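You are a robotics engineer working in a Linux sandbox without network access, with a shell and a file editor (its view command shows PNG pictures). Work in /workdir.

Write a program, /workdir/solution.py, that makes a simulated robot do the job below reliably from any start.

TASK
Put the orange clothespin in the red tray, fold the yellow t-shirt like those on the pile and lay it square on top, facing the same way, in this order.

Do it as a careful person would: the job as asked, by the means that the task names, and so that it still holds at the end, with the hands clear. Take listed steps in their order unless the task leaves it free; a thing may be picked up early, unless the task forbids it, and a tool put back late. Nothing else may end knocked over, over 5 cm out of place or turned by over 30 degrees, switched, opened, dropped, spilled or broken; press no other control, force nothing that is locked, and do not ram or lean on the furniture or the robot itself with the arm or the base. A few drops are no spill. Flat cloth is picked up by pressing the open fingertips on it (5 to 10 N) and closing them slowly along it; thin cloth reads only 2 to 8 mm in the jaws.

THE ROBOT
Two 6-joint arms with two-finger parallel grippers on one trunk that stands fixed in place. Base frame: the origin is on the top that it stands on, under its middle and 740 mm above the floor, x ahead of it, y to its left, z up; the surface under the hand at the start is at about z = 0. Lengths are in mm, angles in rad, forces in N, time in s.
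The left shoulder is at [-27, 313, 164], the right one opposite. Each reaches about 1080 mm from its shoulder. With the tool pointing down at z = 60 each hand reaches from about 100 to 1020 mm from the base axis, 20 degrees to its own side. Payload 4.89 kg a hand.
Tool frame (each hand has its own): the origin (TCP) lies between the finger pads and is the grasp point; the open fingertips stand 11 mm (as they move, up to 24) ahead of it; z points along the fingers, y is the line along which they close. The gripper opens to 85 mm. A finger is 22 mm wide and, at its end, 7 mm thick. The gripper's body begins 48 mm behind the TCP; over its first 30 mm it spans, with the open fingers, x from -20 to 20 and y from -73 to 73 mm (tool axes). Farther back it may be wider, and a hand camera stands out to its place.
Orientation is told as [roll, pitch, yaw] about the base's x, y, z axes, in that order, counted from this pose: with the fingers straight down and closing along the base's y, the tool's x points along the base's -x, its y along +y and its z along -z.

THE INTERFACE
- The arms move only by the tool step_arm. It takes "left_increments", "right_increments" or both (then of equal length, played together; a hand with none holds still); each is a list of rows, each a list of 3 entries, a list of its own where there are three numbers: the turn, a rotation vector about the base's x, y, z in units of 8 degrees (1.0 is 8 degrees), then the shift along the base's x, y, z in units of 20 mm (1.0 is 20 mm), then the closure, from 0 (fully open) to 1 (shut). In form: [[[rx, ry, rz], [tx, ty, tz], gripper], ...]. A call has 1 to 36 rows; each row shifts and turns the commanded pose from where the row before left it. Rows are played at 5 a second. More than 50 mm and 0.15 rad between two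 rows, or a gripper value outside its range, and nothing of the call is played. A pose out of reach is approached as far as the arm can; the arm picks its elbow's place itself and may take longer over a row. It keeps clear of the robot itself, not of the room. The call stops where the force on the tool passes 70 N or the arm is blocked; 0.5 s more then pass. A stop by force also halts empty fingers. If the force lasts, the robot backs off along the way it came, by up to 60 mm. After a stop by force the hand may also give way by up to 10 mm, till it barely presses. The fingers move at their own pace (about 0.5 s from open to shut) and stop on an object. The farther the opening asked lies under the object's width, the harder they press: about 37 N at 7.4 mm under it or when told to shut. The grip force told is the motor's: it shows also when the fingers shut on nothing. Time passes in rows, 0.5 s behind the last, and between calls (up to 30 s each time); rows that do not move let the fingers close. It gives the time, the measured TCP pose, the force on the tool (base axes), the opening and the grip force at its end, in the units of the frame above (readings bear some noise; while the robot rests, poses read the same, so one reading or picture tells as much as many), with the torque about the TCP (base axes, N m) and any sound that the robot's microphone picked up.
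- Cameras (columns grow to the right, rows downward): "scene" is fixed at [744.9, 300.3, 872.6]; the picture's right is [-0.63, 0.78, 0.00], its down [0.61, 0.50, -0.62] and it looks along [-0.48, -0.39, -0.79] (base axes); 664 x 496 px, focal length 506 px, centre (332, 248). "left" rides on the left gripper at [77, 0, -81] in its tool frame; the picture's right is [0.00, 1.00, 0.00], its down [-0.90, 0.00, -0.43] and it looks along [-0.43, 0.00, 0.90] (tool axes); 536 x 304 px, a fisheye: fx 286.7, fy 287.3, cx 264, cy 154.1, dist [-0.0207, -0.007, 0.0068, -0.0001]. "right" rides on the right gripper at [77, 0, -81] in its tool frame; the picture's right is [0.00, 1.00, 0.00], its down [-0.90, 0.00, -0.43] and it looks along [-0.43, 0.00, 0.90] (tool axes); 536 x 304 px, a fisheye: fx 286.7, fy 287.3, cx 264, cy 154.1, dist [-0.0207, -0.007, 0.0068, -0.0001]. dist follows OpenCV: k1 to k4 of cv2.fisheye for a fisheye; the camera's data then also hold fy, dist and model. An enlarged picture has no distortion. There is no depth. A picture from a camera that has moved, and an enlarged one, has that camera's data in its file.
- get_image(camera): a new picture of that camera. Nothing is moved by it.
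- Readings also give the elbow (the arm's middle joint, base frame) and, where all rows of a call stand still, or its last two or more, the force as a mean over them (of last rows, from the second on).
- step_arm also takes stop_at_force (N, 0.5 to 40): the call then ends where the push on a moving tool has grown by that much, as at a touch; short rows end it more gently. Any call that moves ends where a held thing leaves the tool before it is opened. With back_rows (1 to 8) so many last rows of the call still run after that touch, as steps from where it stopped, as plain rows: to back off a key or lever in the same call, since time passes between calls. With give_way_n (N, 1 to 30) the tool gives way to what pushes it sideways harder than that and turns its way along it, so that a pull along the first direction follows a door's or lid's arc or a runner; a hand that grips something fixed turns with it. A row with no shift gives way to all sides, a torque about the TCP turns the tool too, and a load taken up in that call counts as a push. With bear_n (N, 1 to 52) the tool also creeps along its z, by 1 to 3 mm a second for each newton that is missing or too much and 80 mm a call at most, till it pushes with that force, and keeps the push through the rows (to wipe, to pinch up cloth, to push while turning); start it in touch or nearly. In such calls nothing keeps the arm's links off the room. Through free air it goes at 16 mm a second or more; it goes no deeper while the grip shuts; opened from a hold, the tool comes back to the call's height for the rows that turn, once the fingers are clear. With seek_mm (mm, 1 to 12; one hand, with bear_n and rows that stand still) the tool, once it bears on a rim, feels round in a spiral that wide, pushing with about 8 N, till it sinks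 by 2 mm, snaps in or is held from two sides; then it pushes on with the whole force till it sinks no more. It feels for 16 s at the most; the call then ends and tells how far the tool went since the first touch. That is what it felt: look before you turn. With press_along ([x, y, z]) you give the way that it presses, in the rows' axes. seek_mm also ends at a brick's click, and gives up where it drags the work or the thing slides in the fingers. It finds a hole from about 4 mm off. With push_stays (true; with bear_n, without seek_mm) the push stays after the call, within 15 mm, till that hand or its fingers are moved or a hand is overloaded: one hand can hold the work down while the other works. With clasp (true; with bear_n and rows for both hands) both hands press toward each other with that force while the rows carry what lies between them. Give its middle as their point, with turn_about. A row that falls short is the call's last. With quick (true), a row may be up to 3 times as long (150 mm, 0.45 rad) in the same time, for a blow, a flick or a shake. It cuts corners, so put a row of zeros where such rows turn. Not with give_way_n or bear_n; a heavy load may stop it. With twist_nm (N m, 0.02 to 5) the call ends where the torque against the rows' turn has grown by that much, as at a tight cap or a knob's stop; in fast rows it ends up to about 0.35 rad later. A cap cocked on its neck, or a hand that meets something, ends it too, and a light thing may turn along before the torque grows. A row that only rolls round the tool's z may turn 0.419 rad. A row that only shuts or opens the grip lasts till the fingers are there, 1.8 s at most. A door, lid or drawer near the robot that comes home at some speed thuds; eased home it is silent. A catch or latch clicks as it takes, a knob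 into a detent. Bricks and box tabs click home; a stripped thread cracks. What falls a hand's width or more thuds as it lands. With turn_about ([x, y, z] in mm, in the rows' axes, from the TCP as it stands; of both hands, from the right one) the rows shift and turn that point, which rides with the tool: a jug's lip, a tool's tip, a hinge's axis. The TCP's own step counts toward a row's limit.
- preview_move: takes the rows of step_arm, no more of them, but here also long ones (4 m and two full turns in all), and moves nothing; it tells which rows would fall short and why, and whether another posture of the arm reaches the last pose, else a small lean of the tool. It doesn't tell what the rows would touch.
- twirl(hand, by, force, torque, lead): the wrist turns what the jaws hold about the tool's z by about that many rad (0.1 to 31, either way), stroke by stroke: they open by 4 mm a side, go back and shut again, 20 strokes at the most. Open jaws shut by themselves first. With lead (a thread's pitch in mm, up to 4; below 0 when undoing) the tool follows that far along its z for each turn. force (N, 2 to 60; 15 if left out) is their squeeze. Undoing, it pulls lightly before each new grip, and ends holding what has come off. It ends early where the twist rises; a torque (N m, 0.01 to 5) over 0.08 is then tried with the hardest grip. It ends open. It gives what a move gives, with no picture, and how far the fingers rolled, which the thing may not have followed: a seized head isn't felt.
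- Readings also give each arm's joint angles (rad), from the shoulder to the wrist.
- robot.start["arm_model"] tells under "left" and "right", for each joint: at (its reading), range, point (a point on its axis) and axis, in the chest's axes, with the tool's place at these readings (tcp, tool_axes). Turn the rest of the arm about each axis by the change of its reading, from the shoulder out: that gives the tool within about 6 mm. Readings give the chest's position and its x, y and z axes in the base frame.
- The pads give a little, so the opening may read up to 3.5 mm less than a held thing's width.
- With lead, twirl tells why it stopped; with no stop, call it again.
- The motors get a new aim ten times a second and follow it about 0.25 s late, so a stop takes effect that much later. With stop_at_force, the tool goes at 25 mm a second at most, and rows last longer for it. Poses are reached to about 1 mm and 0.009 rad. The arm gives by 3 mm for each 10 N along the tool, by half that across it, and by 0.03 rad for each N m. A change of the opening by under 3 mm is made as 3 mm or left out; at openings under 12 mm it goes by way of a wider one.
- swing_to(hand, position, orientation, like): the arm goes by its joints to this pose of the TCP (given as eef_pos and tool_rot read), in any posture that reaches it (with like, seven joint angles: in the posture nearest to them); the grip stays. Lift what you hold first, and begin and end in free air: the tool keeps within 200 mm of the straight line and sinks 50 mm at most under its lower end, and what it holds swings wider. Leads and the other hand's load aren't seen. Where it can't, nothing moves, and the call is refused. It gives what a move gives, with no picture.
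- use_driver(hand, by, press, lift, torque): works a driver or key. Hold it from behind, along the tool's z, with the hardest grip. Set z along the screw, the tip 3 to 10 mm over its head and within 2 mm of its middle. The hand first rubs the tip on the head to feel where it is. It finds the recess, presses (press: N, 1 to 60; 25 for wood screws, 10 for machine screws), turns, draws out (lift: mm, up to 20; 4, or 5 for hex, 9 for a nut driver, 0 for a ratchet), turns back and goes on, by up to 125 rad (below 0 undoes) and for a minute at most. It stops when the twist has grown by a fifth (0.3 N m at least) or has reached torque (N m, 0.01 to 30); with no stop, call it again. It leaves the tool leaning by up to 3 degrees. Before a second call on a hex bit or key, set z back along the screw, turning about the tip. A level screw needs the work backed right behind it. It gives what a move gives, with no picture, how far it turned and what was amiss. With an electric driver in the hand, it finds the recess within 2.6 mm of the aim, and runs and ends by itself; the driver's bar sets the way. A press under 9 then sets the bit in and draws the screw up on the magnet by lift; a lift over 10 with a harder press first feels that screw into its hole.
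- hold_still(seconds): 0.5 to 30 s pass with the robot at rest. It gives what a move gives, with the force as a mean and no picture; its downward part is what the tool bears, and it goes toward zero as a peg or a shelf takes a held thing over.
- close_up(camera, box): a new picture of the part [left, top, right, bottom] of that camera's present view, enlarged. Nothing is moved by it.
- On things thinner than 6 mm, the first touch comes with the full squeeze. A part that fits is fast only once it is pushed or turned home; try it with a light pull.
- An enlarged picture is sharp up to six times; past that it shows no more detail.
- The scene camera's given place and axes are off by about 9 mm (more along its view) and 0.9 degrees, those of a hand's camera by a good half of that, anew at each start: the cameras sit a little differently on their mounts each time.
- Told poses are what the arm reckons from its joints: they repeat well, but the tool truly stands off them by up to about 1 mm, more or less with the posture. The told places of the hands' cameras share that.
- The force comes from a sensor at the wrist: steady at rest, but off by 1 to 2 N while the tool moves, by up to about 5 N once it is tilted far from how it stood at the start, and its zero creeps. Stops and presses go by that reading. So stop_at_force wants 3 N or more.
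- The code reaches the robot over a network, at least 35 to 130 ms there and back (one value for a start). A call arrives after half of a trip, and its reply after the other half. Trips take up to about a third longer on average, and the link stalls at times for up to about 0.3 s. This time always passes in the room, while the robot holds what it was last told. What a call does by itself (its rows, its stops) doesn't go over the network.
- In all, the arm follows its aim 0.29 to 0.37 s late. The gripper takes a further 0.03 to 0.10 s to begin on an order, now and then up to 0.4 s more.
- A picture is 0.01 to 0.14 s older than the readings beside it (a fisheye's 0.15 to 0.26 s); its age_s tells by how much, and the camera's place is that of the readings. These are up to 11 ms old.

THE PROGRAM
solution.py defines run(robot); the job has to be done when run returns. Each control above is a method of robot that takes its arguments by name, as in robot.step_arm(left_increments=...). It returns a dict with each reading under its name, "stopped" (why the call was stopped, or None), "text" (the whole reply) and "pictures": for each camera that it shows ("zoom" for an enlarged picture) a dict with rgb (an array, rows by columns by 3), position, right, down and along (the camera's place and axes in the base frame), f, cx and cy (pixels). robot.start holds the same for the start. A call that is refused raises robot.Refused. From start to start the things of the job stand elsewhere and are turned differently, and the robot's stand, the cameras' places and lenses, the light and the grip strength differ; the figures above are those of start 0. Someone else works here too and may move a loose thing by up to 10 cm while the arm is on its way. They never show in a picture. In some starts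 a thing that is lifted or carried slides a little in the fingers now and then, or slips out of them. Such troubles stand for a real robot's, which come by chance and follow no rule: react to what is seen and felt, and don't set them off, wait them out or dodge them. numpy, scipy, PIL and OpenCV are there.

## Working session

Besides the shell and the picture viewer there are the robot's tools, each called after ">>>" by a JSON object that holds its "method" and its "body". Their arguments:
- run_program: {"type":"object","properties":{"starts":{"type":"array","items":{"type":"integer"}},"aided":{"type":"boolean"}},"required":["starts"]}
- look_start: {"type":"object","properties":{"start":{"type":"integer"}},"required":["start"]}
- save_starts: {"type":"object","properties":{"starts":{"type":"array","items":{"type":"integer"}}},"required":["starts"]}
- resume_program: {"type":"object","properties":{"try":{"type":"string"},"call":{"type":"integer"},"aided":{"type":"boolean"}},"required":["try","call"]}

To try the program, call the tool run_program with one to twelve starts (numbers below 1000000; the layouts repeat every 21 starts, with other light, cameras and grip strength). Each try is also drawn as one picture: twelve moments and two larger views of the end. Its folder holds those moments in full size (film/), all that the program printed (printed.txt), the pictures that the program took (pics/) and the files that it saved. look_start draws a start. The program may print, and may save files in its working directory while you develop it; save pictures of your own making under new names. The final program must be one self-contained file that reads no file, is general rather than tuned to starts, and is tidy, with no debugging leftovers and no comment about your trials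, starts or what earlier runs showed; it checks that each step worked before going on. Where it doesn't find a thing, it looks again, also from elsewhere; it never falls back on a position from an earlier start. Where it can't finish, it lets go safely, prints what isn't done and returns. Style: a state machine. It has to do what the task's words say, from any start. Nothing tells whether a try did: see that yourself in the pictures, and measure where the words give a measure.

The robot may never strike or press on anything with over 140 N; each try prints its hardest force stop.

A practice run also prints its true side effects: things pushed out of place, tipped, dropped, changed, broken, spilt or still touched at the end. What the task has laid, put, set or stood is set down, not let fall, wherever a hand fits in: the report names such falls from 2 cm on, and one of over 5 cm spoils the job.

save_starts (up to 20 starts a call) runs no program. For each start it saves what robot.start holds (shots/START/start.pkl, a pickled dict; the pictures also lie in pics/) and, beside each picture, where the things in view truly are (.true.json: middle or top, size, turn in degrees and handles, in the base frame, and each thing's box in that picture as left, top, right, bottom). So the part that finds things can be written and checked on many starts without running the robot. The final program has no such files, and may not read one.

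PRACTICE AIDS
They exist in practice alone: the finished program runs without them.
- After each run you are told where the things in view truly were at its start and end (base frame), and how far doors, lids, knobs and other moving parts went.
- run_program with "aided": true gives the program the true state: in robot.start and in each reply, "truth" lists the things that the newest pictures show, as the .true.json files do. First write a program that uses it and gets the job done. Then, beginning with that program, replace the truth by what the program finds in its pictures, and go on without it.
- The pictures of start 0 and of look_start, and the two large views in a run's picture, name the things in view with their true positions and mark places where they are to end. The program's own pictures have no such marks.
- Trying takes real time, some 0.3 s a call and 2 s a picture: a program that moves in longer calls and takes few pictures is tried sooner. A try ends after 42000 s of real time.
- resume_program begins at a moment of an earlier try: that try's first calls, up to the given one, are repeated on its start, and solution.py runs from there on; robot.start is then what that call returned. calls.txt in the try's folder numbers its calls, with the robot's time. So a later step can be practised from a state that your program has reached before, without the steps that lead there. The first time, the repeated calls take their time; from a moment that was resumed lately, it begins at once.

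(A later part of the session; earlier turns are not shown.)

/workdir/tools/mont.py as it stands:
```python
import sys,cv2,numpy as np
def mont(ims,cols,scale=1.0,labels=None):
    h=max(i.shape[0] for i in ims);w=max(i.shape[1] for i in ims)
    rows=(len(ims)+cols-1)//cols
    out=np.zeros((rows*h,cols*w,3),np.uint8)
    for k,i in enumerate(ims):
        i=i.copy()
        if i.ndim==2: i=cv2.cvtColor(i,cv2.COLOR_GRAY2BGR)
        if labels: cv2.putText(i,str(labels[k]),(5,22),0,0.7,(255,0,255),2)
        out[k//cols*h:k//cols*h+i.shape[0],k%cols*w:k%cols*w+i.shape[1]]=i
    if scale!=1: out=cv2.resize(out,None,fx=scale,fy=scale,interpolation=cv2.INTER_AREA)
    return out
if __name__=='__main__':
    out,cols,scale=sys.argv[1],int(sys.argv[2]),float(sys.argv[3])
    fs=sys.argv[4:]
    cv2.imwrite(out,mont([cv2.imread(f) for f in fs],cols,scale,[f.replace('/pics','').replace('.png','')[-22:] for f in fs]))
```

```bash
cd /workdir; python3 -c "
import pickle,json,numpy as np
for i in range(40):
    s=pickle.load(open(f'shots/{i}/start.pkl','rb'))
    th={}
    for c in ['scene','left','right']:
        for t in json.load(open(f'shots/{i}/pics/000_{c}.true.json'))['things']: th[t['name']]=t
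    y=th['yellow t-shirt'];p=th.get('orange clothespin');r=th.get('red tray')
    f=lambda a:np.array(a).astype(int).tolist()
    print(i,'sh',f(y['centre']),f(y['neck']),y['lies_open'],'pin',p and (f(p['centre']),p['yaw'],p['tilt']),'tray',r and (f(r['centre']),r['yaw']), [k for k in th if k not in('yellow t-shirt','orange clothespin','red tray','red tray inside')])
for i in range(0,24):
    s=pickle.load(open(f'shots/{i}/start.pkl','rb'))
    print(i,s['left_eef_pos'],s['left_tool_rot'][2],s['right_eef_pos'],s['chest position'],s['pictures']['scene']['position'],s['pictures']['scene']['f'],s['pictures']['left']['f'],s['pictures']['left']['rgb'].shape, s['arm_model']['left']['point'][0])
"
```

```text
0 sh [425, -478, 28] [508, -536, 2] 0.2 pin ([370, 253, 8], 159.0, 0) tray ([288, 155, 26], -90.0) []
1 sh [505, -483, 28] [607, -490, 2] 0.21 pin ([332, 258, 19], -35.0, 0) tray ([286, 151, 26], -89.0) []
2 sh [445, -511, 28] [532, -563, 2] 0.21 pin ([293, 303, 19], -105.0, 0) tray None ['canning lid', 'empty can', 'new apple sauce jar', 'new plum jam jar', 'jar sealer pump']
3 sh [496, -462, 28] [597, -473, 2] 0.2 pin ([280, 365, 8], 152.0, 0) tray None ['canning lid', 'empty can', 'new apple sauce jar', 'new plum jam jar']
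4 sh [334, -436, 28] [429, -472, 2] 0.21 pin ([188, 341, 8], 80.0, 0) tray None ['canning lid', 'empty can', 'new apple sauce jar', 'new plum jam jar']
5 sh [513, -473, 28] [612, -498, 2] 0.21 pin ([294, 262, 19], -108.0, 0) tray ([288, 155, 26], -90.0) []
6 sh [284, -415, 28] [384, -434, 2] 0.2 pin ([181, 339, 17], -129.0, 20) tray None []
7 sh [397, -485, 28] [487, -533, 2] 0.21 pin ([239, 264, 19], 37.0, 0) tray None []
8 sh [457, -446, 28] [557, -426, 2] 0.2 pin ([302, 359, 8], 45.0, 0) tray ([288, 155, 26], -90.0) ['canning lid', 'new apple sauce jar', 'new plum jam jar', 'empty can', 'jar sealer']
9 sh [496, -509, 28] [597, -516, 2] 0.2 pin ([353, 222, 8], -176.0, 0) tray ([282, 125, 26], -93.0) []
10 sh [461, -454, 28] [563, -445, 2] 0.2 pin ([345, 330, 15], 147.0, 14) tray ([333, 203, 26], 14.0) []
11 sh [493, -485, 28] [595, -477, 2] 0.21 pin ([283, 317, 15], -129.0, 19) tray ([309, 174, 26], 175.0) []
12 sh [413, -454, 28] [498, -511, 2] 0.21 pin ([344, 267, 17], 110.0, 16) tray ([280, 145, 26], -90.0) []
13 sh [474, -429, 28] [572, -458, 2] 0.2 pin ([257, 260, 19], 172.0, 0) tray ([369, 240, 22], 62.0) []
14 sh [438, -468, 28] [539, -483, 2] 0.2 pin ([317, 343, 7], -173.0, 90) tray ([315, 192, 26], 2.0) ['canning lid', 'new apple sauce jar', 'new plum jam jar', 'empty can', 'jar sealer']
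15 sh [437, -390, 28] [531, -429, 2] 0.21 pin ([273, 387, 8], -73.0, 0) tray None ['canning lid', 'empty can', 'new apple sauce jar', 'new plum jam jar']
16 sh [480, -428, 28] [567, -481, 2] 0.2 pin ([276, 321, 15], 161.0, 11) tray ([283, 139, 26], -94.0) []
17 sh [502, -462, 28] [604, -461, 2] 0.2 pin ([301, 363, 8], -174.0, 0) tray None ['empty can', 'canning lid', 'new apple sauce jar', 'new plum jam jar']
18 sh [431, -464, 28] [515, -523, 2] 0.2 pin ([326, 321, 15], -46.0, 13) tray None ['empty can', 'canning lid', 'new apple sauce jar', 'new plum jam jar']
19 sh [458, -550, 28] [552, -590, 2] 0.21 pin ([340, 323, 8], -137.0, 0) tray ([263, 141, 26], -98.0) []
20 sh [448, -484, 28] [549, -467, 2] 0.2 pin ([270, 338, 16], 43.0, 15) tray ([328, 223, 26], 81.0) []
21 sh [425, -478, 28] [508, -536, 2] 0.2 pin ([370, 253, 8], 159.0, 0) tray ([288, 155, 26], -90.0) []
22 sh [506, -483, 28] [607, -490, 2] 0.21 pin ([332, 258, 19], -35.0, 0) tray ([286, 151, 26], -89.0) []
23 sh [445, -511, 28] [532, -563, 2] 0.21 pin ([293, 303, 19], -105.0, 0) tray ([263, 149, 26], -96.0) []
24 sh [496, -462, 28] [597, -473, 2] 0.2 pin ([280, 365, 8], 152.0, 0) tray None ['canning lid', 'empty can', 'new apple sauce jar', 'new plum jam jar', 'jar sealer pump', 'jar sealer head', 'jar sealer']
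25 sh [334, -436, 28] [429, -472, 2] 0.21 pin ([188, 341, 8], 80.0, 0) tray None ['canning lid', 'empty can', 'new apple sauce jar', 'new plum jam jar', 'jar sealer pump']
26 sh [513, -472, 28] [612, -497, 2] 0.21 pin ([294, 262, 19], -108.0, 0) tray None []
27 sh [284, -415, 28] [384, -434, 2] 0.2 pin ([181, 339, 17], -129.0, 20) tray None []
28 sh [398, -485, 28] [488, -533, 2] 0.21 pin ([239, 264, 19], 37.0, 0) tray ([241, 166, 26], -86.0) []
29 sh [457, -446, 28] [557, -426, 2] 0.2 pin ([302, 359, 8], 45.0, 0) tray ([288, 155, 26], -90.0) []
30 sh [495, -509, 28] [597, -517, 2] 0.2 pin ([353, 222, 8], -176.0, 0) tray ([282, 125, 26], -93.0) []
31 sh [461, -454, 28] [563, -445, 2] 0.2 pin ([345, 330, 15], 147.0, 14) tray ([333, 203, 26], 14.0) ['canning lid', 'new apple sauce jar', 'new plum jam jar', 'empty can', 'jar sealer head', 'jar sealer']
32 sh [493, -485, 28] [595, -477, 2] 0.21 pin ([283, 317, 15], -129.0, 19) tray ([309, 174, 26], 175.0) []
33 sh [413, -454, 28] [498, -511, 2] 0.21 pin ([344, 267, 17], 110.0, 16) tray ([280, 145, 26], -90.0) []
34 sh [474, -429, 28] [572, -458, 2] 0.2 pin ([257, 260, 19], 172.0, 0) tray ([369, 240, 22], 62.0) []
35 sh [438, -468, 28] [539, -483, 2] 0.2 pin ([317, 343, 7], -173.0, 90) tray None ['empty can', 'canning lid', 'new apple sauce jar', 'new plum jam jar', 'jar sealer pump']
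36 sh [437, -390, 28] [531, -429, 2] 0.21 pin ([273, 387, 8], -73.0, 0) tray None ['canning lid', 'empty can', 'new apple sauce jar', 'new plum jam jar', 'jar sealer pump']
37 sh [480, -428, 28] [567, -481, 2] 0.2 pin ([276, 321, 15], 161.0, 11) tray ([283, 139, 26], -94.0) []
38 sh [502, -462, 28] [604, -461, 2] 0.2 pin ([301, 363, 8], -174.0, 0) tray ([339, 190, 26], 85.0) []
39 sh [432, -464, 28] [515, -523, 2] 0.2 pin ([326, 321, 15], -46.0, 13) tray ([361, 193, 24], 63.0) []
0 [387.9, -19.4, 355.8] 0.0 [485.9, -520.0, 310.0] [-0.1, -0.0, 164.1] [744.9 300.3 872.6] 505.8 286.7 (304, 536, 3) [60.0, 420.0, 0.0]
1 [474.1, -16.7, 293.3] -0.002 [578.3, -565.2, 319.0] [-0.0, 0.1, 164.2] [915.7  59.2 929.4] 499.7 286.7 (304, 536, 3) [60.0, 420.0, 0.0]
2 [451.5, 447.3, 304.9] 0.0 [435.8, -442.9, 276.1] [-0.0, 0.0, 163.8] [ 990.5 -477.3  697.2] 451.9 286.7 (304, 536, 3) [60.0, 420.0, 0.0]
3 [494.2, 501.3, 372.1] 0.0 [486.5, -364.5, 287.9] [0.2, 0.1, 164.0] [1136.   158.7  697. ] 404.5 286.7 (304, 536, 3) [60.0, 420.0, 0.0]
4 [450.9, 547.3, 414.1] 0.0 [528.7, -474.3, 345.2] [0.1, 0.1, 163.9] [940.3 518.5 795.1] 471.9 286.7 (304, 536, 3) [60.0, 420.0, 0.0]
5 [474.7, 13.8, 300.3] -0.002 [495.8, -568.3, 355.5] [-0.0, -0.0, 163.8] [955.4 282.6 740.6] 480.4 286.7 (304, 536, 3) [60.0, 420.0, 0.0]
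6 [613.4, 71.1, 270.0] 0.0 [477.1, -401.0, 291.7] [0.0, 0.0, 163.8] [302.1 648.2 886.6] 483.0 286.7 (304, 536, 3) [60.0, 420.0, 0.0]
7 [559.1, -47.3, 310.8] -0.002 [549.7, -565.2, 302.5] [-0.0, 0.0, 164.0] [ 929.7  587.6 1116.7] 657.9 286.7 (304, 536, 3) [60.0, 420.0, 0.0]
8 [447.9, 495.4, 260.5] 0.0 [542.9, -443.3, 344.8] [-0.0, 0.2, 164.0] [713.4 404.7 998. ] 527.0 286.7 (304, 536, 3) [60.0, 420.0, 0.0]
9 [561.1, -5.8, 303.2] 0.0 [491.6, -423.8, 367.1] [0.1, 0.1, 163.9] [974.6 328.7 635.2] 538.3 286.7 (304, 536, 3) [60.0, 420.0, 0.0]
10 [474.6, 12.7, 270.6] 0.0 [516.8, -436.6, 333.1] [-0.0, 0.0, 164.0] [   58.7 -1181.1  1433.9] 681.4 286.7 (304, 536, 3) [60.0, 420.0, 0.0]
11 [559.8, 35.5, 350.3] 0.0 [540.1, -558.6, 283.8] [-0.0, -0.0, 163.9] [1107.8 -139.7  733.1] 495.6 286.7 (304, 536, 3) [60.0, 420.0, 0.0]
12 [474.7, -11.8, 262.8] 0.0 [523.3, -465.7, 317.1] [0.1, 0.0, 164.1] [873.7 341.8 763.9] 500.0 286.7 (304, 536, 3) [60.0, 420.0, 0.0]
13 [551.8, 100.3, 291.4] 0.0 [440.2, -411.4, 280.6] [0.1, 0.1, 164.0] [1011.9  199.8  686. ] 527.4 286.7 (304, 536, 3) [60.0, 420.0, 0.0]
14 [436.9, 503.5, 320.6] 0.0 [653.4, -281.6, 272.0] [0.2, -0.0, 164.1] [-128.8 -426.3  939.2] 457.6 286.7 (304, 536, 3) [60.0, 420.0, 0.0]
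15 [514.8, 690.4, 366.3] 0.0 [653.0, -281.2, 272.0] [-0.1, -0.1, 164.0] [1103.5  455.   834.6] 427.7 286.7 (304, 536, 3) [60.0, 420.0, 0.0]
16 [559.1, 46.4, 324.2] 0.0 [575.9, -453.3, 367.2] [0.0, 0.1, 164.0] [1060.2  461.9 1126.3] 656.8 286.7 (304, 536, 3) [60.0, 420.0, 0.0]
17 [563.6, 573.6, 270.1] 0.0 [485.2, -469.8, 365.8] [-0.0, 0.2, 164.1] [1093.9  304.8  817.9] 433.6 286.7 (304, 536, 3) [60.0, 420.0, 0.0]
18 [571.7, 560.6, 259.7] 0.0 [581.4, -542.2, 267.1] [0.1, -0.1, 164.0] [778.3 582.9 948.3] 620.3 286.7 (304, 536, 3) [60.0, 420.0, 0.0]
19 [386.3, -34.2, 339.1] 0.002 [491.5, -499.3, 326.7] [0.1, 0.0, 163.9] [-611.4 -759.   927.7] 681.4 286.7 (304, 536, 3) [60.0, 420.0, 0.0]
20 [550.8, 107.3, 265.3] 0.0 [514.5, -454.5, 326.4] [0.2, 0.1, 164.1] [ 942.   637.7 1077.7] 681.4 286.7 (304, 536, 3) [60.0, 420.0, 0.0]
21 [473.8, -28.8, 282.8] 0.0 [519.9, -473.1, 327.4] [-0.1, -0.0, 164.1] [949.9 357.2 640.7] 506.2 286.7 (304, 536, 3) [60.0, 420.0, 0.0]
22 [560.5, 26.8, 345.8] 0.0 [453.0, -475.3, 340.4] [0.1, 0.1, 163.9] [958.4 103.4 802.2] 531.8 286.7 (304, 536, 3) [60.0, 420.0, 0.0]
23 [388.8, 3.7, 366.8] 0.002 [422.3, -474.8, 345.3] [0.0, 0.0, 164.0] [ 791.1 -766.5 1180.9] 617.8 286.7 (304, 536, 3) [60.0, 420.0, 0.0]
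```

```bash
cd /workdir; mkdir -p dev; cat > dev/base.py <<'E'
import math, pickle, time
import numpy as np, cv2
from scipy.spatial.transform import Rotation as Rot

DOWN = np.diag([-1.0, 1.0, -1.0])
def rot(roll=0.0, pitch=0.0, yaw=0.0):
    return Rot.from_euler("xyz", [roll, pitch, yaw])

class Dev:
    def __init__(s, robot):
        s.r = robot; s.last = dict(robot.start); s.n = 0
        s.grip = {h: float(np.clip(1 - s.last[h + "_grip_width"] / 85.0, 0, 1)) for h in ("left", "right")}
        for h in s.grip:
            if s.grip[h] > 0.85: s.grip[h] = 1.0
    def pos(s, h): return np.array(s.last[h + "_eef_pos"], float)
    def ori(s, h): return rot(*s.last[h + "_tool_rot"])
    def upd(s, r):
        s.last.update(r)
        if r.get("stopped"): print("STOP", r["stopped"])
        return r
    def rows(s, h, p, o, g, n):
        dp = (np.array(p, float) - s.pos(h)) / n / 20
        dr = (o * s.ori(h).inv()).as_rotvec() / n / math.radians(8)
        return [[dr.tolist(), dp.tolist(), g] for _ in range(n)]
    def move(s, step=45.0, tail=0, **kw):
        tg = {h: kw.pop(h) for h in ("left", "right") if h in kw}
        n = 1
        full = {}
        for h, t in tg.items():
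            p = s.pos(h) if t[0] is None else np.array(t[0], float)
            o = s.ori(h) if len(t) < 2 or t[1] is None else t[1]
            if len(t) > 2: s.grip[h] = t[2]
            full[h] = (p, o)
            n = max(n, math.ceil(np.linalg.norm(p - s.pos(h)) / step), math.ceil((o * s.ori(h).inv()).magnitude() / 0.14))
        rows = {h: s.rows(h, p, o, s.grip[h], n) + [[[0,0,0],[0,0,0],s.grip[h]]]*tail for h, (p, o) in full.items()}
        for k in range(0, n+tail, 36):
            r = s.upd(s.r.step_arm(**{h + "_increments": v[k:k + 36] for h, v in rows.items()}, **kw))
            if r.get("stopped"): break
        return r
    def pic(s, cam, box=None):
        r = s.r.get_image(camera=cam) if box is None else s.r.close_up(camera=cam, box=box)
        p = r["pictures"]["zoom" if box is not None else cam]
        if "truth" in r: s.truth = r["truth"]
        return p
    def shirt(s):
        t = s.truth
        t = t["things"] if isinstance(t, dict) else t
        for x in t:
            if x["name"] == "yellow t-shirt": return x
E
cat > dev/e1.py <<'E'
def run(robot):
    d = Dev(robot)
    print(robot.start.get("truth"))
    t0=time.time()
    r=d.move(left=([330, 200, 330], rot(0, 0.44, 0)), right=([450,-480,400], rot(0,0.44,0)))
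    print(r["text"]); print(r.keys(), time.time()-t0)
    p = d.pic("left"); print({k:v for k,v in p.items() if k!='rgb'}, time.time()-t0)
    r=d.move(left=([230, 200, 250], rot(0, 0.6, 0)))
    p = d.pic("left")
    p = d.pic("left",[134,20,394,280]); print({k:v for k,v in p.items() if k!='rgb'}, p['rgb'].shape, time.time()-t0)
    p = d.pic("left",[0,0,536,304]); print({k:v for k,v in p.items() if k!='rgb'}, p['rgb'].shape, time.time()-t0)
    p = d.pic("right")
    p = d.pic("right",[180,60,350,230]); print({k:v for k,v in p.items() if k!='rgb'}, p['rgb'].shape, time.time()-t0)
    p = d.pic("scene",[400,210,600,380]); print({k:v for k,v in p.items() if k!='rgb'}, p['rgb'].shape, time.time()-t0)
    print(d.truth)
    d.move(left=([400, 400, 350], rot(0, 0, 0)), right=([425,-478,120], rot(0,0,0)))
    r=d.move(right=([425,-478,25], rot(0,0,0)), stop_at_force=6); print(r["text"])
    r=d.move(right=(None,None,1.0),tail=3); print(r["text"],time.time()-t0)
    r=d.move(right=([425,-400,500], rot(0,0,0))); print(r["text"],time.time()-t0)
    r=d.move(right=([450,-100,500], rot(0,0,0))); print(r["text"],time.time()-t0)
    d.pic("scene"); print(d.shirt())
    d.move(left=([450, 300, 300], rot(0,1.1,-1.57)))
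    d.pic("left"); d.pic("scene"); print(d.shirt(),time.time()-t0)
E
cat dev/base.py dev/e1.py > solution.py
```

```text
(no output)
```

>>> {"method": "run_program", "body": {"starts": [0], "aided": true}}

```text
start 0: the program ran to its end; ended at 23 s after 18 calls; force stops 0; side effects: wj tee is still touched; picture: runs/003_start0/film.png
truly, at the start (base frame, mm): orange clothespin middle [370.0, 253.0, 8.0], turned 159.0 degrees; red tray inside top [288.0, 155.0, 15.0], turned -90.0 degrees; yellow t-shirt middle [425.0, -478.0, 28.0], its own corners (two of the hem, then the upper outer ends) [[374.0, -437.0, 2.0], [365.0, -528.0, 2.0], [383.0, -566.0, 1.0], [416.0, -385.0, 1.0]], the middle of its top edge [508.0, -536.0, 2.0], 20% lying open; red tray middle [288.0, 155.0, 26.0], turned -90.0 degrees
truly, at the end (base frame, mm): orange clothespin middle [370.0, 253.0, 8.0], turned 159.0 degrees; red tray inside top [288.0, 155.0, 15.0], turned -90.0 degrees; yellow t-shirt middle [450.0, -102.0, 457.0], its own corners (two of the hem, then the upper outer ends) [[410.0, -83.0, 429.0], [396.0, -145.0, 455.0], [441.0, -163.0, 384.0], [453.0, -80.0, 341.0]], the middle of its top edge [498.0, -115.0, 375.0], 13% lying open; red tray middle [288.0, 155.0, 26.0], turned -90.0 degrees; canning lid middle [480.0, 680.0, 211.0], turned -10.0 degrees; canning lid middle [380.0, 680.0, 211.0], turned -10.0 degrees; new apple sauce jar middle [480.0, 680.0, 157.0], turned -10.0 degrees; empty can middle [565.0, 670.0, 161.0], turned 10.0 degrees; new plum jam jar middle [380.0, 680.0, 157.0], turned -10.0 degrees; laundry board middle [160.0, 205.0, 6.0], turned -90.0 degrees; empty can middle [640.0, 670.0, 161.0], turned -30.0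 degrees; folded blue t-shirt middle [105.0, 202.0, 42.0], turned -89.0 degrees
ow: [72.8, -420.0, 589.0]
right joints allow a turn about the tool's z of: [3.491, -2.443]
chest position: [-0.1, -0.0, 164.1]
chest axes: [[1.0, 0.0, 0.0003], [0.0, 1.0, -0.0003], [-0.0003, 0.0003, 1.0]] 84.78615355491638
t: 16.6
left_eef_pos: [399.6, 399.6, 349.2]
left_tool_rot: [0.004, -0.002, 0.005]
left_wrist_force: [0.0, -0.2, 0.0]
left_torque: [0.02, 0.0, -0.01]
left_grip_width: 85.2
left_finger_force: 0.0
left_joint angles: [-0.344, -0.431, 0.0, 1.897, 1.468, 1.573, -0.339]
left_elbow: [-104.9, 354.1, 550.1]
right_eef_pos: [423.7, -397.8, 492.4]
right_tool_rot: [0.005, 0.001, 0.0]
right_wrist_force: [0.7, 0.0, -0.7]
right_torque: [0.01, 0.1, 0.0]
right_grip_width: 16.8
right_finger_force: 33.5
right_joint angles: [-0.319, -0.281, 0.0, 1.426, 1.141, 1.567, -0.319]
right_elbow: [-50.0, -376.0, 572.0]
right joints allow a turn about the tool's z of: [3.316, -2.618]
chest position: [-0.1, -0.0, 164.1]
chest axes: [[1.0, 0.0, 0.0], [0.0, 1.0, 0.0], [0.0, 0.0, 1.0]] 135.00004363059998
t: 18.7
left_eef_pos: [399.6, 399.8, 349.2]
left_tool_rot: [0.004, -0.002, 0.005]
left_wrist_force: [-0.1, -0.3, 0.1]
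left_torque: [0.05, -0.03, -0.01]
left_grip_width: 85.2
left_finger_force: 0.1
left_joint angles: [-0.344, -0.431, 0.0, 1.897, 1.468, 1.573, -0.339]
left_elbow: [-104.9, 354.1, 550.1]
right_eef_pos: [450.1, -100.2, 500.2]
right_tool_rot: [0.005, 0.001, 0.0]
right_wrist_force: [0.1, -0.2, -0.6]
right_torque: [0.02, 0.0, 0.02]
right_grip_width: 16.8
right_finger_force: 33.6
right_joint angles: [0.415, 0.061, 0.0, 1.107, 1.166, 1.566, 0.415]
right_elbow: [81.2, -403.0, 587.8]
right joints allow a turn about the tool's z of: [2.618, -3.316]
chest position: [-0.1, -0.0, 164.1]
chest axes: [[1.0, 0.0001, 0.0], [-0.0001, 1.0, 0.0], [0.0, 0.0, 1.0]] 174.32742953300476
{'name': 'yellow t-shirt', 'centre': [449.0, -102.0, 458.0], 'corners': [[375.0, -152.0, 482.0], [527.0, -161.0, 385.0], [521.0, -63.0, 455.0], [353.0, -80.0, 473.0]], 'top_z': 523.0, 'own_corners': [[410.0, -83.0, 429.0], [396.0, -145.0, 456.0], [440.0, -166.0, 385.0], [452.0, -85.0, 341.0]], 'lies_open': 0.13, 'neck': [496.0, -117.0, 376.0]}
{'name': 'yellow t-shirt', 'centre': [450.0, -102.0, 457.0], 'corners': [[375.0, -152.0, 481.0], [528.0, -159.0, 384.0], [521.0, -62.0, 456.0], [354.0, -80.0, 473.0]], 'top_z': 523.0, 'own_corners': [[410.0, -83.0, 429.0], [396.0, -145.0, 455.0], [441.0, -163.0, 384.0], [453.0, -80.0, 341.0]], 'lies_open': 0.13, 'neck': [498.0, -115.0, 375.0]} 279.95319747924805
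```

```bash
cd /workdir; ls -R runs/003_start0 | head -60; cat runs/003_start0/calls.txt | cut -c1-200; grep -v -E "^(left|right|chest) ?_?(joint|elbow|torque|axes|pos)" runs/003_start0/printed.txt | cut -c1-900; grep "chest axes" runs/003_start0/printed.txt
```

```text
runs/003_start0:
calls.txt
film
film.png
pics
printed.txt
solution.py

runs/003_start0/film:
00_0s.png
01_6s.png
02_6s.png
03_14s.png
04_14s.png
05_19s.png
06_19s.png
07_19s.png
08_19s.png
09_23s.png
10_23s.png
11_23s.png

runs/003_start0/pics:
000_left.json
000_left.png
000_right.json
000_right.png
000_scene.json
000_scene.png
002_left.json
002_left.png
004_left.json
004_left.png
005_zoom.json
005_zoom.png
006_zoom.json
006_zoom.png
007_right.json
007_right.png
008_zoom.json
008_zoom.png
009_zoom.json
009_zoom.png
018_scene.json
018_scene.png
020_left.json
020_left.png
021_scene.json
021_scene.png
1 1.9 s step_arm
2 2.0 s get_image
3 3.3 s step_arm
4 3.4 s get_image
5 3.4 s close_up
6 3.5 s close_up
7 3.5 s get_image
8 3.6 s close_up
9 3.6 s close_up
10 5.8 s step_arm
11 10.3 s step_arm
12 13.7 s step_arm
13 16.6 s step_arm
14 18.7 s step_arm
15 18.8 s get_image
16 22.4 s step_arm
17 22.5 s get_image
18 22.5 s get_image
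[{'name': 'orange clothespin', 'centre': [370.0, 253.0, 8.0], 'size': [16.0, 72.0, 16.0], 'yaw': 159.0, 'tilt': 0, 'foot_top_z': [0.0, 16.0]}, {'name': 'red tray inside', 'top': [288.0, 155.0, 15.0], 'size': [90.0, 80.0], 'yaw': -90.0}, {'name': 'yellow t-shirt', 'centre': [425.0, -478.0, 28.0], 'corners': [[367.0, -574.0, 11.0], [513.0, -569.0, 7.0], [468.0, -389.0, 38.0], [371.0, -371.0, 13.0]], 'top_z': 73.0, 'own_corners': [[374.0, -437.0, 2.0], [365.0, -528.0, 2.0], [383.0, -566.0, 1.0], [416.0, -385.0, 1.0]], 'lies_open': 0.2, 'neck': [508.0, -536.0, 2.0]}, {'name': 'red tray', 'centre': [288.0, 155.0, 26.0], 'size': [100.0, 90.0, 30.0], 'yaw': -90.0, 'tilt': 0, 'foot_top_z': [11.0, 41.0]}]
t: 1.9
left_eef_pos: [330.0, 200.2, 330.2]
left_tool_rot: [-0.002, 0.435, 0.004]
left_wrist_force: [0.0, -0.8, -0.6]
left_grip_width: 85.2
left_finger_force: 0.0
right_eef_pos: [449.6, -479.9, 400.0]
right_tool_rot: [-0.002, 0.436, -0.002]
right_wrist_force: [-0.7, 0.8, 1.9]
right_grip_width: 85.2
right_finger_force: 0.0
dict_keys(['stopped', 'text', 't', 'left_eef_pos', 'left_tool_rot', 'left_wrist_force', 'left_torque', 'left_grip_width', 'left_finger_force', 'left_joint angles', 'left_elbow', 'right_eef_pos', 'right_tool_rot', 'right_wrist_force', 'right_torque', 'right_grip_width', 'right_finger_force', 'right_joint angles', 'right_elbow', "left joints allow a turn about the tool's z of", "right joints allow a turn about the tool's z of", 'chest position', 'chest axes', 'truth', 'pictures']) 1.31669020652771
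{'position': array([295. , 201.1, 437. ]), 'right': array([-4.4e-03,  1.0e+00, -6.0e-04]), 'down': array([1.    , 0.0044, 0.0109]), 'along': array([ 1.09e-02, -6.00e-04, -1.00e+00]), 'f': 286.7, 'cx': 264.0, 'cy': 154.1, 'fy': 287.3, 'dist': array([-0.0207, -0.007 ,  0.0068, -0.0001]), 'model': 'fisheye', 'age_s': 0.168} 2.1478919982910156
{'position': array([213.8, 201.2, 361.5]), 'right': array([ 0.0045,  1.    , -0.0011]), 'down': array([ 0.9873, -0.0046, -0.1584]), 'along': array([-1.584e-01, -3.000e-04, -9.874e-01]), 'f': 498.6, 'cx': 267.8, 'cy': 277.7, 'age_s': 0.18} (536, 536, 3) 4.282500743865967
{'position': array([213.8, 201.2, 361.5]), 'right': array([ 0.0045,  1.    , -0.0011]), 'down': array([ 0.9873, -0.0045, -0.1585]), 'along': array([-1.585e-01, -3.000e-04, -9.873e-01]), 'f': 155.7, 'cx': 258.4, 'cy': 270.9, 'age_s': 0.197} (536, 536, 3) 4.897540807723999
{'position': array([ 414.6, -478.5,  506. ]), 'right': array([ 3.0e-04,  1.0e+00, -1.2e-03]), 'down': array([ 1.0e+00, -3.0e-04,  8.2e-03]), 'along': array([ 0.0083, -0.0013, -1.    ]), 'f': 839.8, 'cx': 264.5, 'cy': 298.1, 'age_s': 0.202} (536, 536, 3) 6.086090326309204
{'position': array([744.9, 300.3, 872.6]), 'right': array([-0.6312,  0.7756,  0.    ]), 'down': array([ 0.6098,  0.4963, -0.6179]), 'along': array([-0.4793, -0.39  , -0.7862]), 'f': 1475.9, 'cx': -158.2, 'cy': 110.9, 'age_s': 0.104} (496, 664, 3) 6.538385629653931
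[{'name': 'orange clothespin', 'centre': [370.0, 253.0, 8.0], 'size': [16.0, 72.0, 16.0], 'yaw': 159.0, 'tilt': 0, 'foot_top_z': [0.0, 16.0]}, {'name': 'red tray inside', 'top': [288.0, 155.0, 15.0], 'size': [90.0, 80.0], 'yaw': -90.0}, {'name': 'yellow t-shirt', 'centre': [425.0, -478.0, 28.0], 'corners': [[367.0, -574.0, 11.0], [513.0, -569.0, 7.0], [468.0, -389.0, 38.0], [371.0, -371.0, 13.0]], 'top_z': 73.0, 'own_corners': [[374.0, -437.0, 2.0], [365.0, -528.0, 2.0], [383.0, -566.0, 1.0], [416.0, -385.0, 1.0]], 'lies_open': 0.2, 'neck': [508.0, -536.0, 2.0]}, {'name': 'red tray', 'centre': [288.0, 155.0, 26.0], 'size': [100.0, 90.0, 30.0], 'yaw': -90.0, 'tilt': 0, 'foot_top_z': [11.0, 41.0]}, {'name': 'folded blue t-shirt', 'centre': [105.0, 202.0, 42.0], 'size': [189.0, 229.0, 21.0], 'yaw': -89.0, 'tilt': 0, 'foot_top_z': [32.0, 53.0]}, {'name': 'laundry board', 'centre': [160.0, 20
t: 10.3
left_eef_pos: [399.6, 399.7, 349.3]
left_tool_rot: [0.002, -0.002, 0.005]
left_wrist_force: [0.1, 0.1, 0.1]
left_grip_width: 85.2
left_finger_force: 0.1
right_eef_pos: [425.0, -478.9, 26.2]
right_tool_rot: [0.0, -0.005, 0.007]
right_wrist_force: [0.2, 0.4, 3.0]
right_grip_width: 85.2
right_finger_force: 0.1
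t: 13.7
left_eef_pos: [399.5, 399.7, 349.2]
left_tool_rot: [0.002, -0.002, 0.005]
left_wrist_force: [0.4, -0.1, 0.1]
left_mean force: [0.15, -0.13, 0.07]
left_grip_width: 85.2
left_finger_force: 0.1
right_eef_pos: [425.8, -479.9, 32.2]
right_tool_rot: [-0.012, -0.008, 0.0]
right_wrist_force: [-0.6, -1.2, 19.0]
right_mean force: [-0.25, -1.36, 15.45]
right_grip_width: 17.6
right_finger_force: 36.7
t: 16.6
left_eef_pos: [399.6, 399.6, 349.2]
left_tool_rot: [0.004, -0.002, 0.005]
left_wrist_force: [0.0, -0.2, 0.0]
left_grip_width: 85.2
left_finger_force: 0.0
right_eef_pos: [423.7, -397.8, 492.4]
right_tool_rot: [0.005, 0.001, 0.0]
right_wrist_force: [0.7, 0.0, -0.7]
right_grip_width: 16.8
right_finger_force: 33.5
t: 18.7
left_eef_pos: [399.6, 399.8, 349.2]
left_tool_rot: [0.004, -0.002, 0.005]
left_wrist_force: [-0.1, -0.3, 0.1]
left_grip_width: 85.2
left_finger_force: 0.1
right_eef_pos: [450.1, -100.2, 500.2]
right_tool_rot: [0.005, 0.001, 0.0]
right_wrist_force: [0.1, -0.2, -0.6]
right_grip_width: 16.8
right_finger_force: 33.6
{'name': 'yellow t-shirt', 'centre': [449.0, -102.0, 458.0], 'corners': [[375.0, -152.0, 482.0], [527.0, -161.0, 385.0], [521.0, -63.0, 455.0], [353.0, -80.0, 473.0]], 'top_z': 523.0, 'own_corners': [[410.0, -83.0, 429.0], [396.0, -145.0, 456.0], [440.0, -166.0, 385.0], [452.0, -85.0, 341.0]], 'lies_open': 0.13, 'neck': [496.0, -117.0, 376.0]}
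{'name': 'yellow t-shirt', 'centre': [450.0, -102.0, 457.0], 'corners': [[375.0, -152.0, 481.0], [528.0, -159.0, 384.0], [521.0, -62.0, 456.0], [354.0, -80.0, 473.0]], 'top_z': 523.0, 'own_corners': [[410.0, -83.0, 429.0], [396.0, -145.0, 455.0], [441.0, -163.0, 384.0], [453.0, -80.0, 341.0]], 'lies_open': 0.13, 'neck': [498.0, -115.0, 375.0]} 279.95319747924805
chest axes: [[1.0, 0.0001, 0.0], [-0.0001, 1.0, 0.0], [0.0, 0.0, 1.0]]
dict_keys(['stopped', 'text', 't', 'left_eef_pos', 'left_tool_rot', 'left_wrist_force', 'left_torque', 'left_grip_width', 'left_finger_force', 'left_joint angles', 'left_elbow', 'right_eef_pos', 'right_tool_rot', 'right_wrist_force', 'right_torque', 'right_grip_width', 'right_finger_force', 'right_joint angles', 'right_elbow', "left joints allow a turn about the tool's z of", "right joints allow a turn about the tool's z of", 'chest position', 'chest axes', 'truth', 'pictures']) 1.31669020652771
chest axes: [[1.0, 0.0, 0.0], [0.0, 1.0, 0.0], [0.0, 0.0, 1.0]]
chest axes: [[1.0, 0.0, 0.0003], [0.0, 1.0, -0.0003], [-0.0003, 0.0003, 1.0]] 84.78615355491638
chest axes: [[1.0, 0.0, 0.0], [0.0, 1.0, 0.0], [0.0, 0.0, 1.0]] 135.00004363059998
chest axes: [[1.0, 0.0001, 0.0], [-0.0001, 1.0, 0.0], [0.0, 0.0, 1.0]] 174.32742953300476
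```

View /workdir/runs/003_start0/film.png

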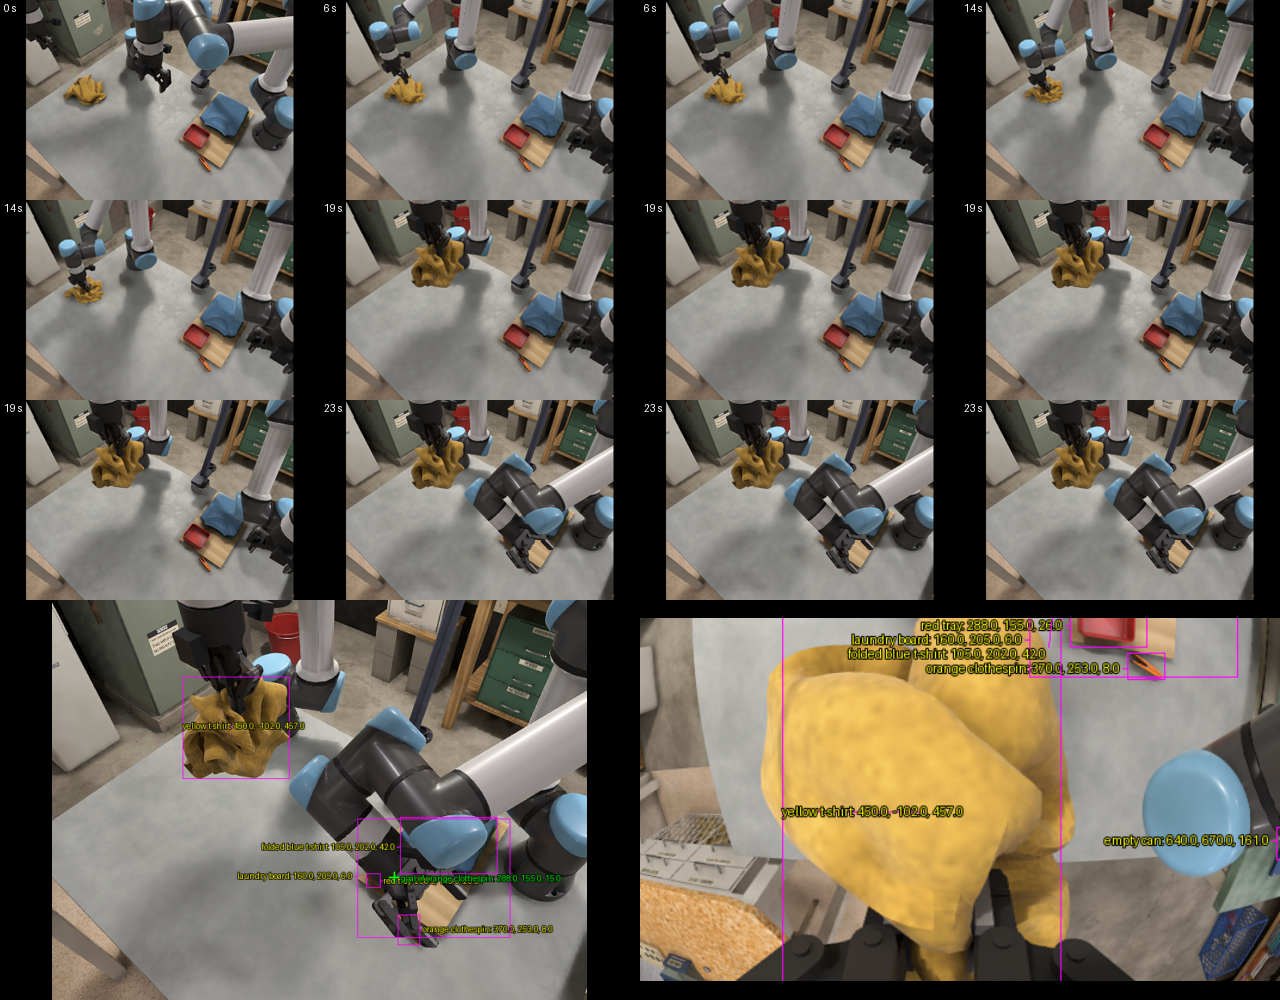

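```bash
cd /workdir; P=runs/003_start0/pics; python3 tools/mont.py view/a.png 3 1 $P/002_left.png $P/004_left.png $P/007_right.png $P/005_zoom.png $P/008_zoom.png $P/009_zoom.png $P/006_zoom.png $P/020_left.png; grep -o "{'name': 'laundry board[^}]*}" runs/003_start0/printed.txt
```

```text
{'name': 'laundry board', 'centre': [160.0, 205.0, 6.0], 'size': [220.0, 370.0, 11.0], 'yaw': -90.0, 'tilt': 0, 'foot_top_z': [0.0, 11.0]}
```

View /workdir/view/a.png

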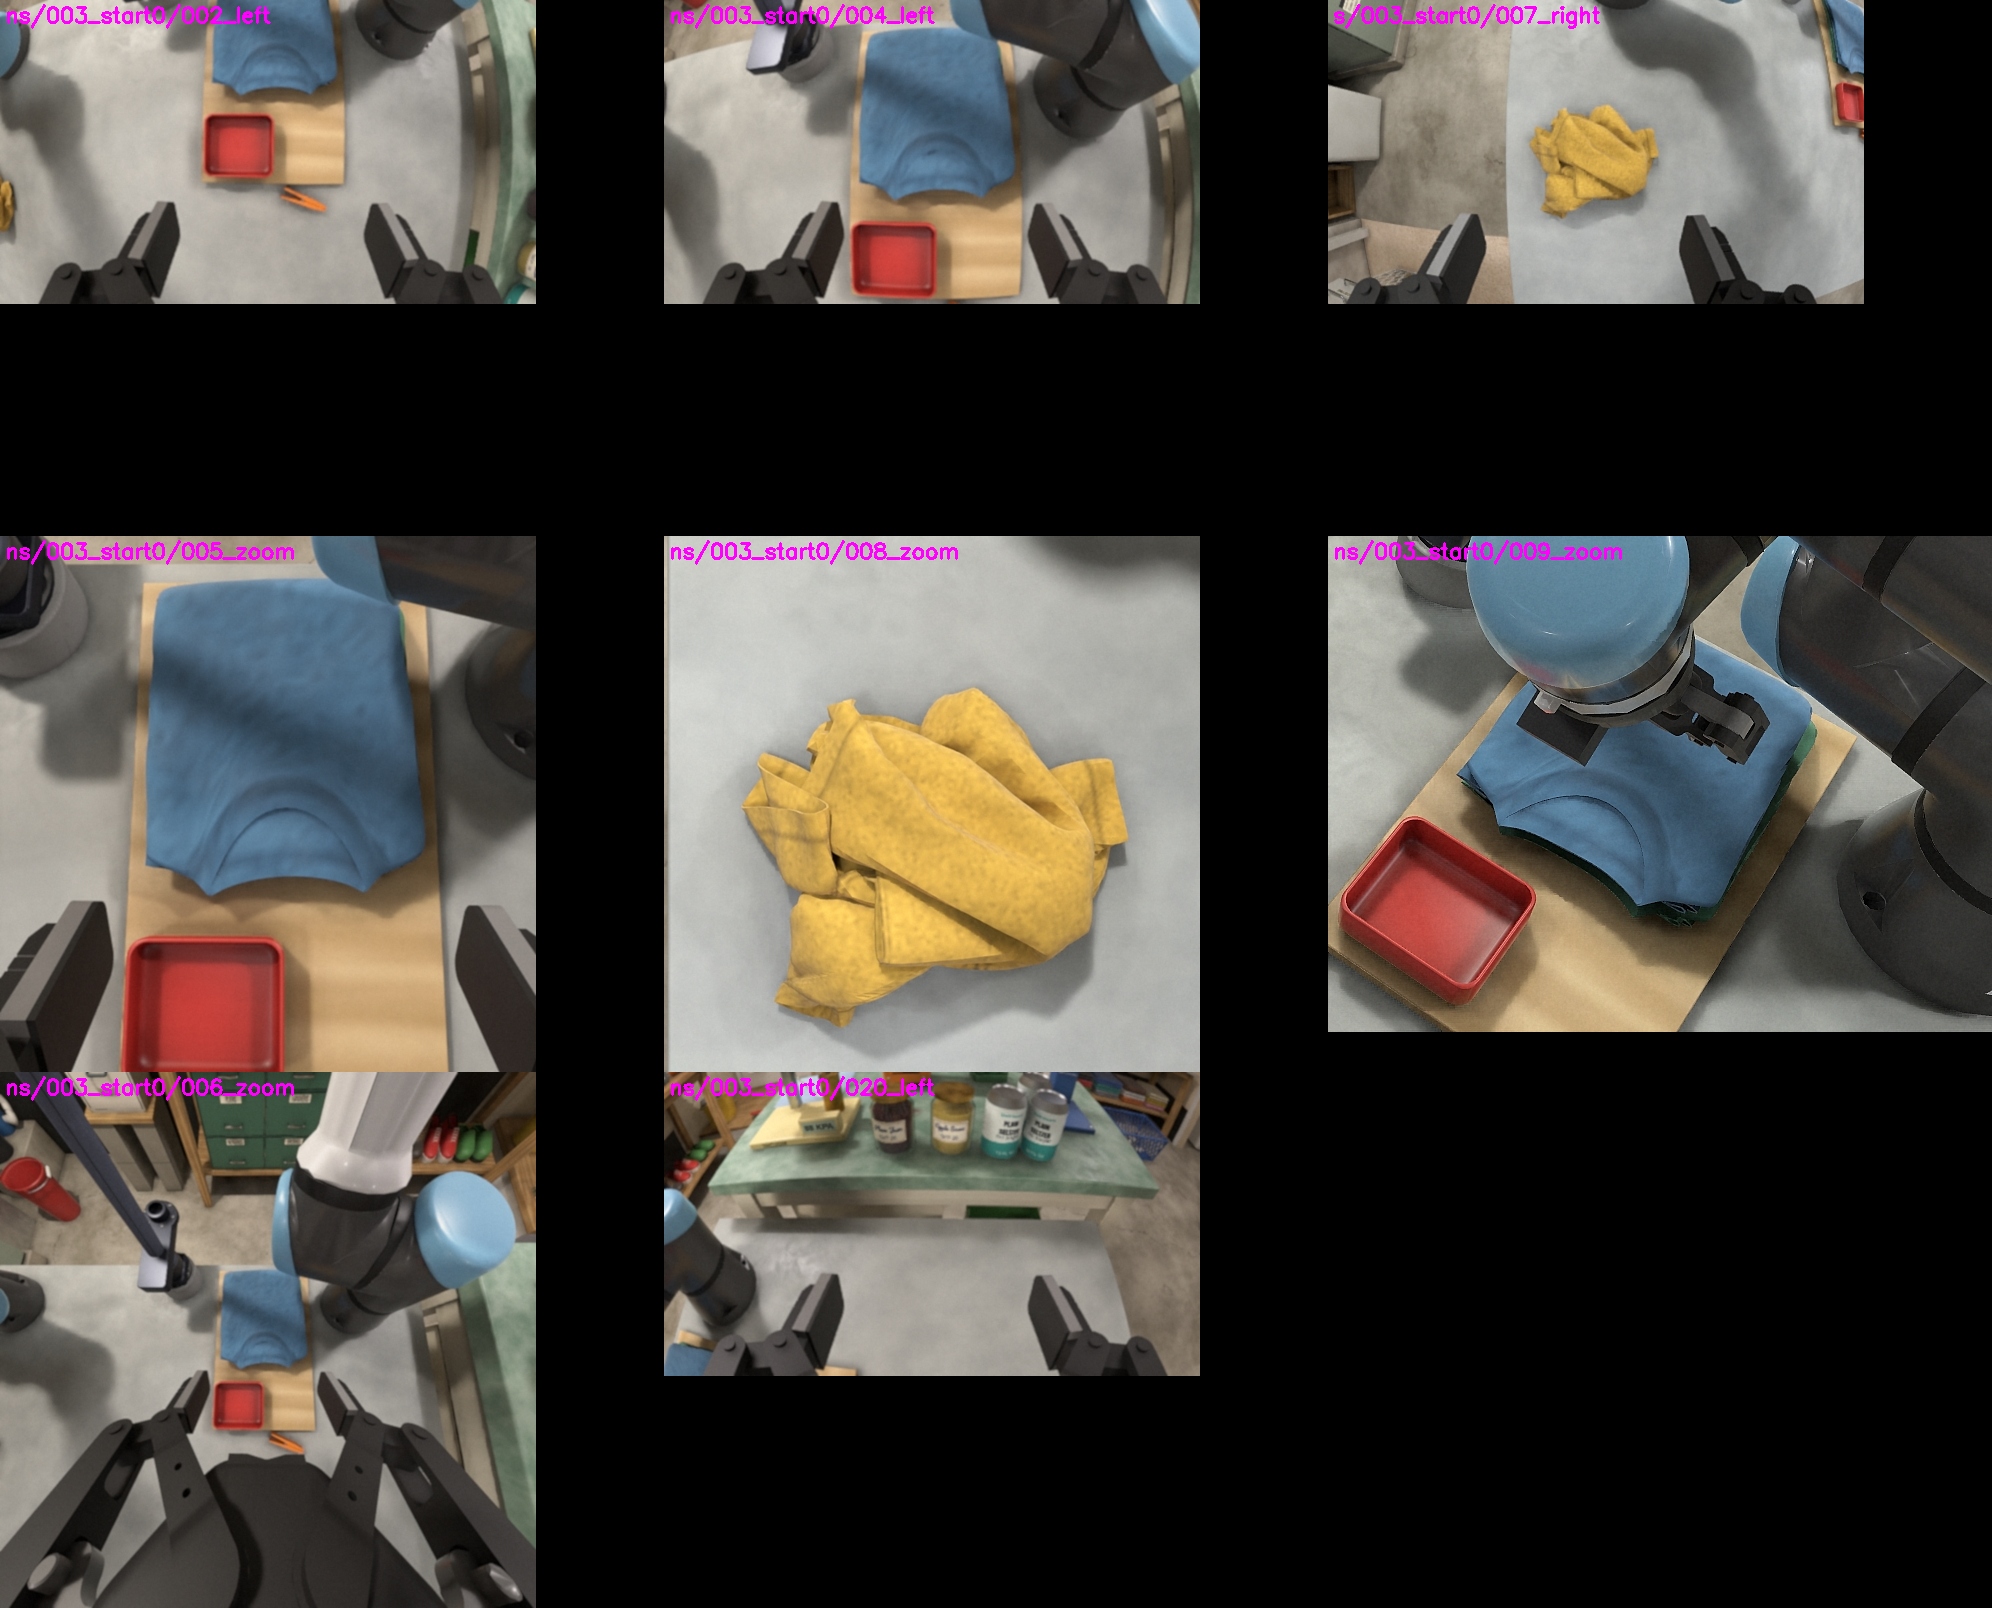

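```bash
cd /workdir; which gcc g++ cc clang tcc rustc go; python3 -m pip list 2>/dev/null; cat > tools/geo.py <<'E'
import json,cv2,numpy as np
def load(path):
    c=json.load(open(path.replace('.png','.json')))
    c={k:(np.array(v) if isinstance(v,list) else v) for k,v in c.items()}
    c['rgb']=cv2.imread(path)[:,:,::-1].copy()
    return c
def project(c,P):
    d=np.asarray(P,float)-c['position']
    x,y,z=d@c['right'],d@c['down'],d@c['along']
    if c.get('model')=='fisheye':
        r=np.hypot(x,y)+1e-9; t=np.arctan2(r,z); k=c['dist']
        td=t*(1+k[0]*t**2+k[1]*t**4+k[2]*t**6+k[3]*t**8)
        return np.stack([c['cx']+c['f']*td*x/r,c['cy']+c['fy']*td*y/r],-1)
    z=np.where(z>1,z,1e-3)
    return np.stack([c['cx']+c['f']*x/z,c['cy']+c['f']*y/z],-1)
def rect(c,x0=-150,x1=950,y0=-800,y1=750,s=2.0,z=0,grid=True):
    X,Y=np.meshgrid(np.arange(x0,x1,s),np.arange(y0,y1,s),indexing='ij')
    uv=project(c,np.stack([X,Y,np.full_like(X,z)],-1)).astype(np.float32)
    im=cv2.remap(c['rgb'],uv[...,0],uv[...,1],cv2.INTER_LINEAR)[:,:,::-1].copy()
    if grid:
        for x in range(-200,1100,100):
            if x0<=x<x1: cv2.putText(im,str(x),(0,int((x-x0)/s)),0,0.4,(255,0,255),1)
            for y in range(-900,900,100):
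                cv2.drawMarker(im,(int((y-y0)/s),int((x-x0)/s)),(255,0,255),0,5)
        for y in range(-900,900,100): cv2.putText(im,str(y),(int((y-y0)/s),10),0,0.35,(255,0,255),1)
    return im
E
python3 -c "
import sys;sys.path.insert(0,'tools')
from geo import *;from mont import mont
S=[3,4,10,15,17,19]
cv2.imwrite('view/a.png',mont([rect(load(f'shots/{i}/pics/000_scene.png'),s=2.5) for i in S],3,1,S))"
```

```text
which: no gcc in (/usr/local/sbin:/usr/local/bin:/usr/sbin:/usr/bin:/sbin:/bin)
which: no g++ in (/usr/local/sbin:/usr/local/bin:/usr/sbin:/usr/bin:/sbin:/bin)
which: no cc in (/usr/local/sbin:/usr/local/bin:/usr/sbin:/usr/bin:/sbin:/bin)
which: no clang in (/usr/local/sbin:/usr/local/bin:/usr/sbin:/usr/bin:/sbin:/bin)
which: no tcc in (/usr/local/sbin:/usr/local/bin:/usr/sbin:/usr/bin:/sbin:/bin)
which: no rustc in (/usr/local/sbin:/usr/local/bin:/usr/sbin:/usr/bin:/sbin:/bin)
which: no go in (/usr/local/sbin:/usr/local/bin:/usr/sbin:/usr/bin:/sbin:/bin)
```

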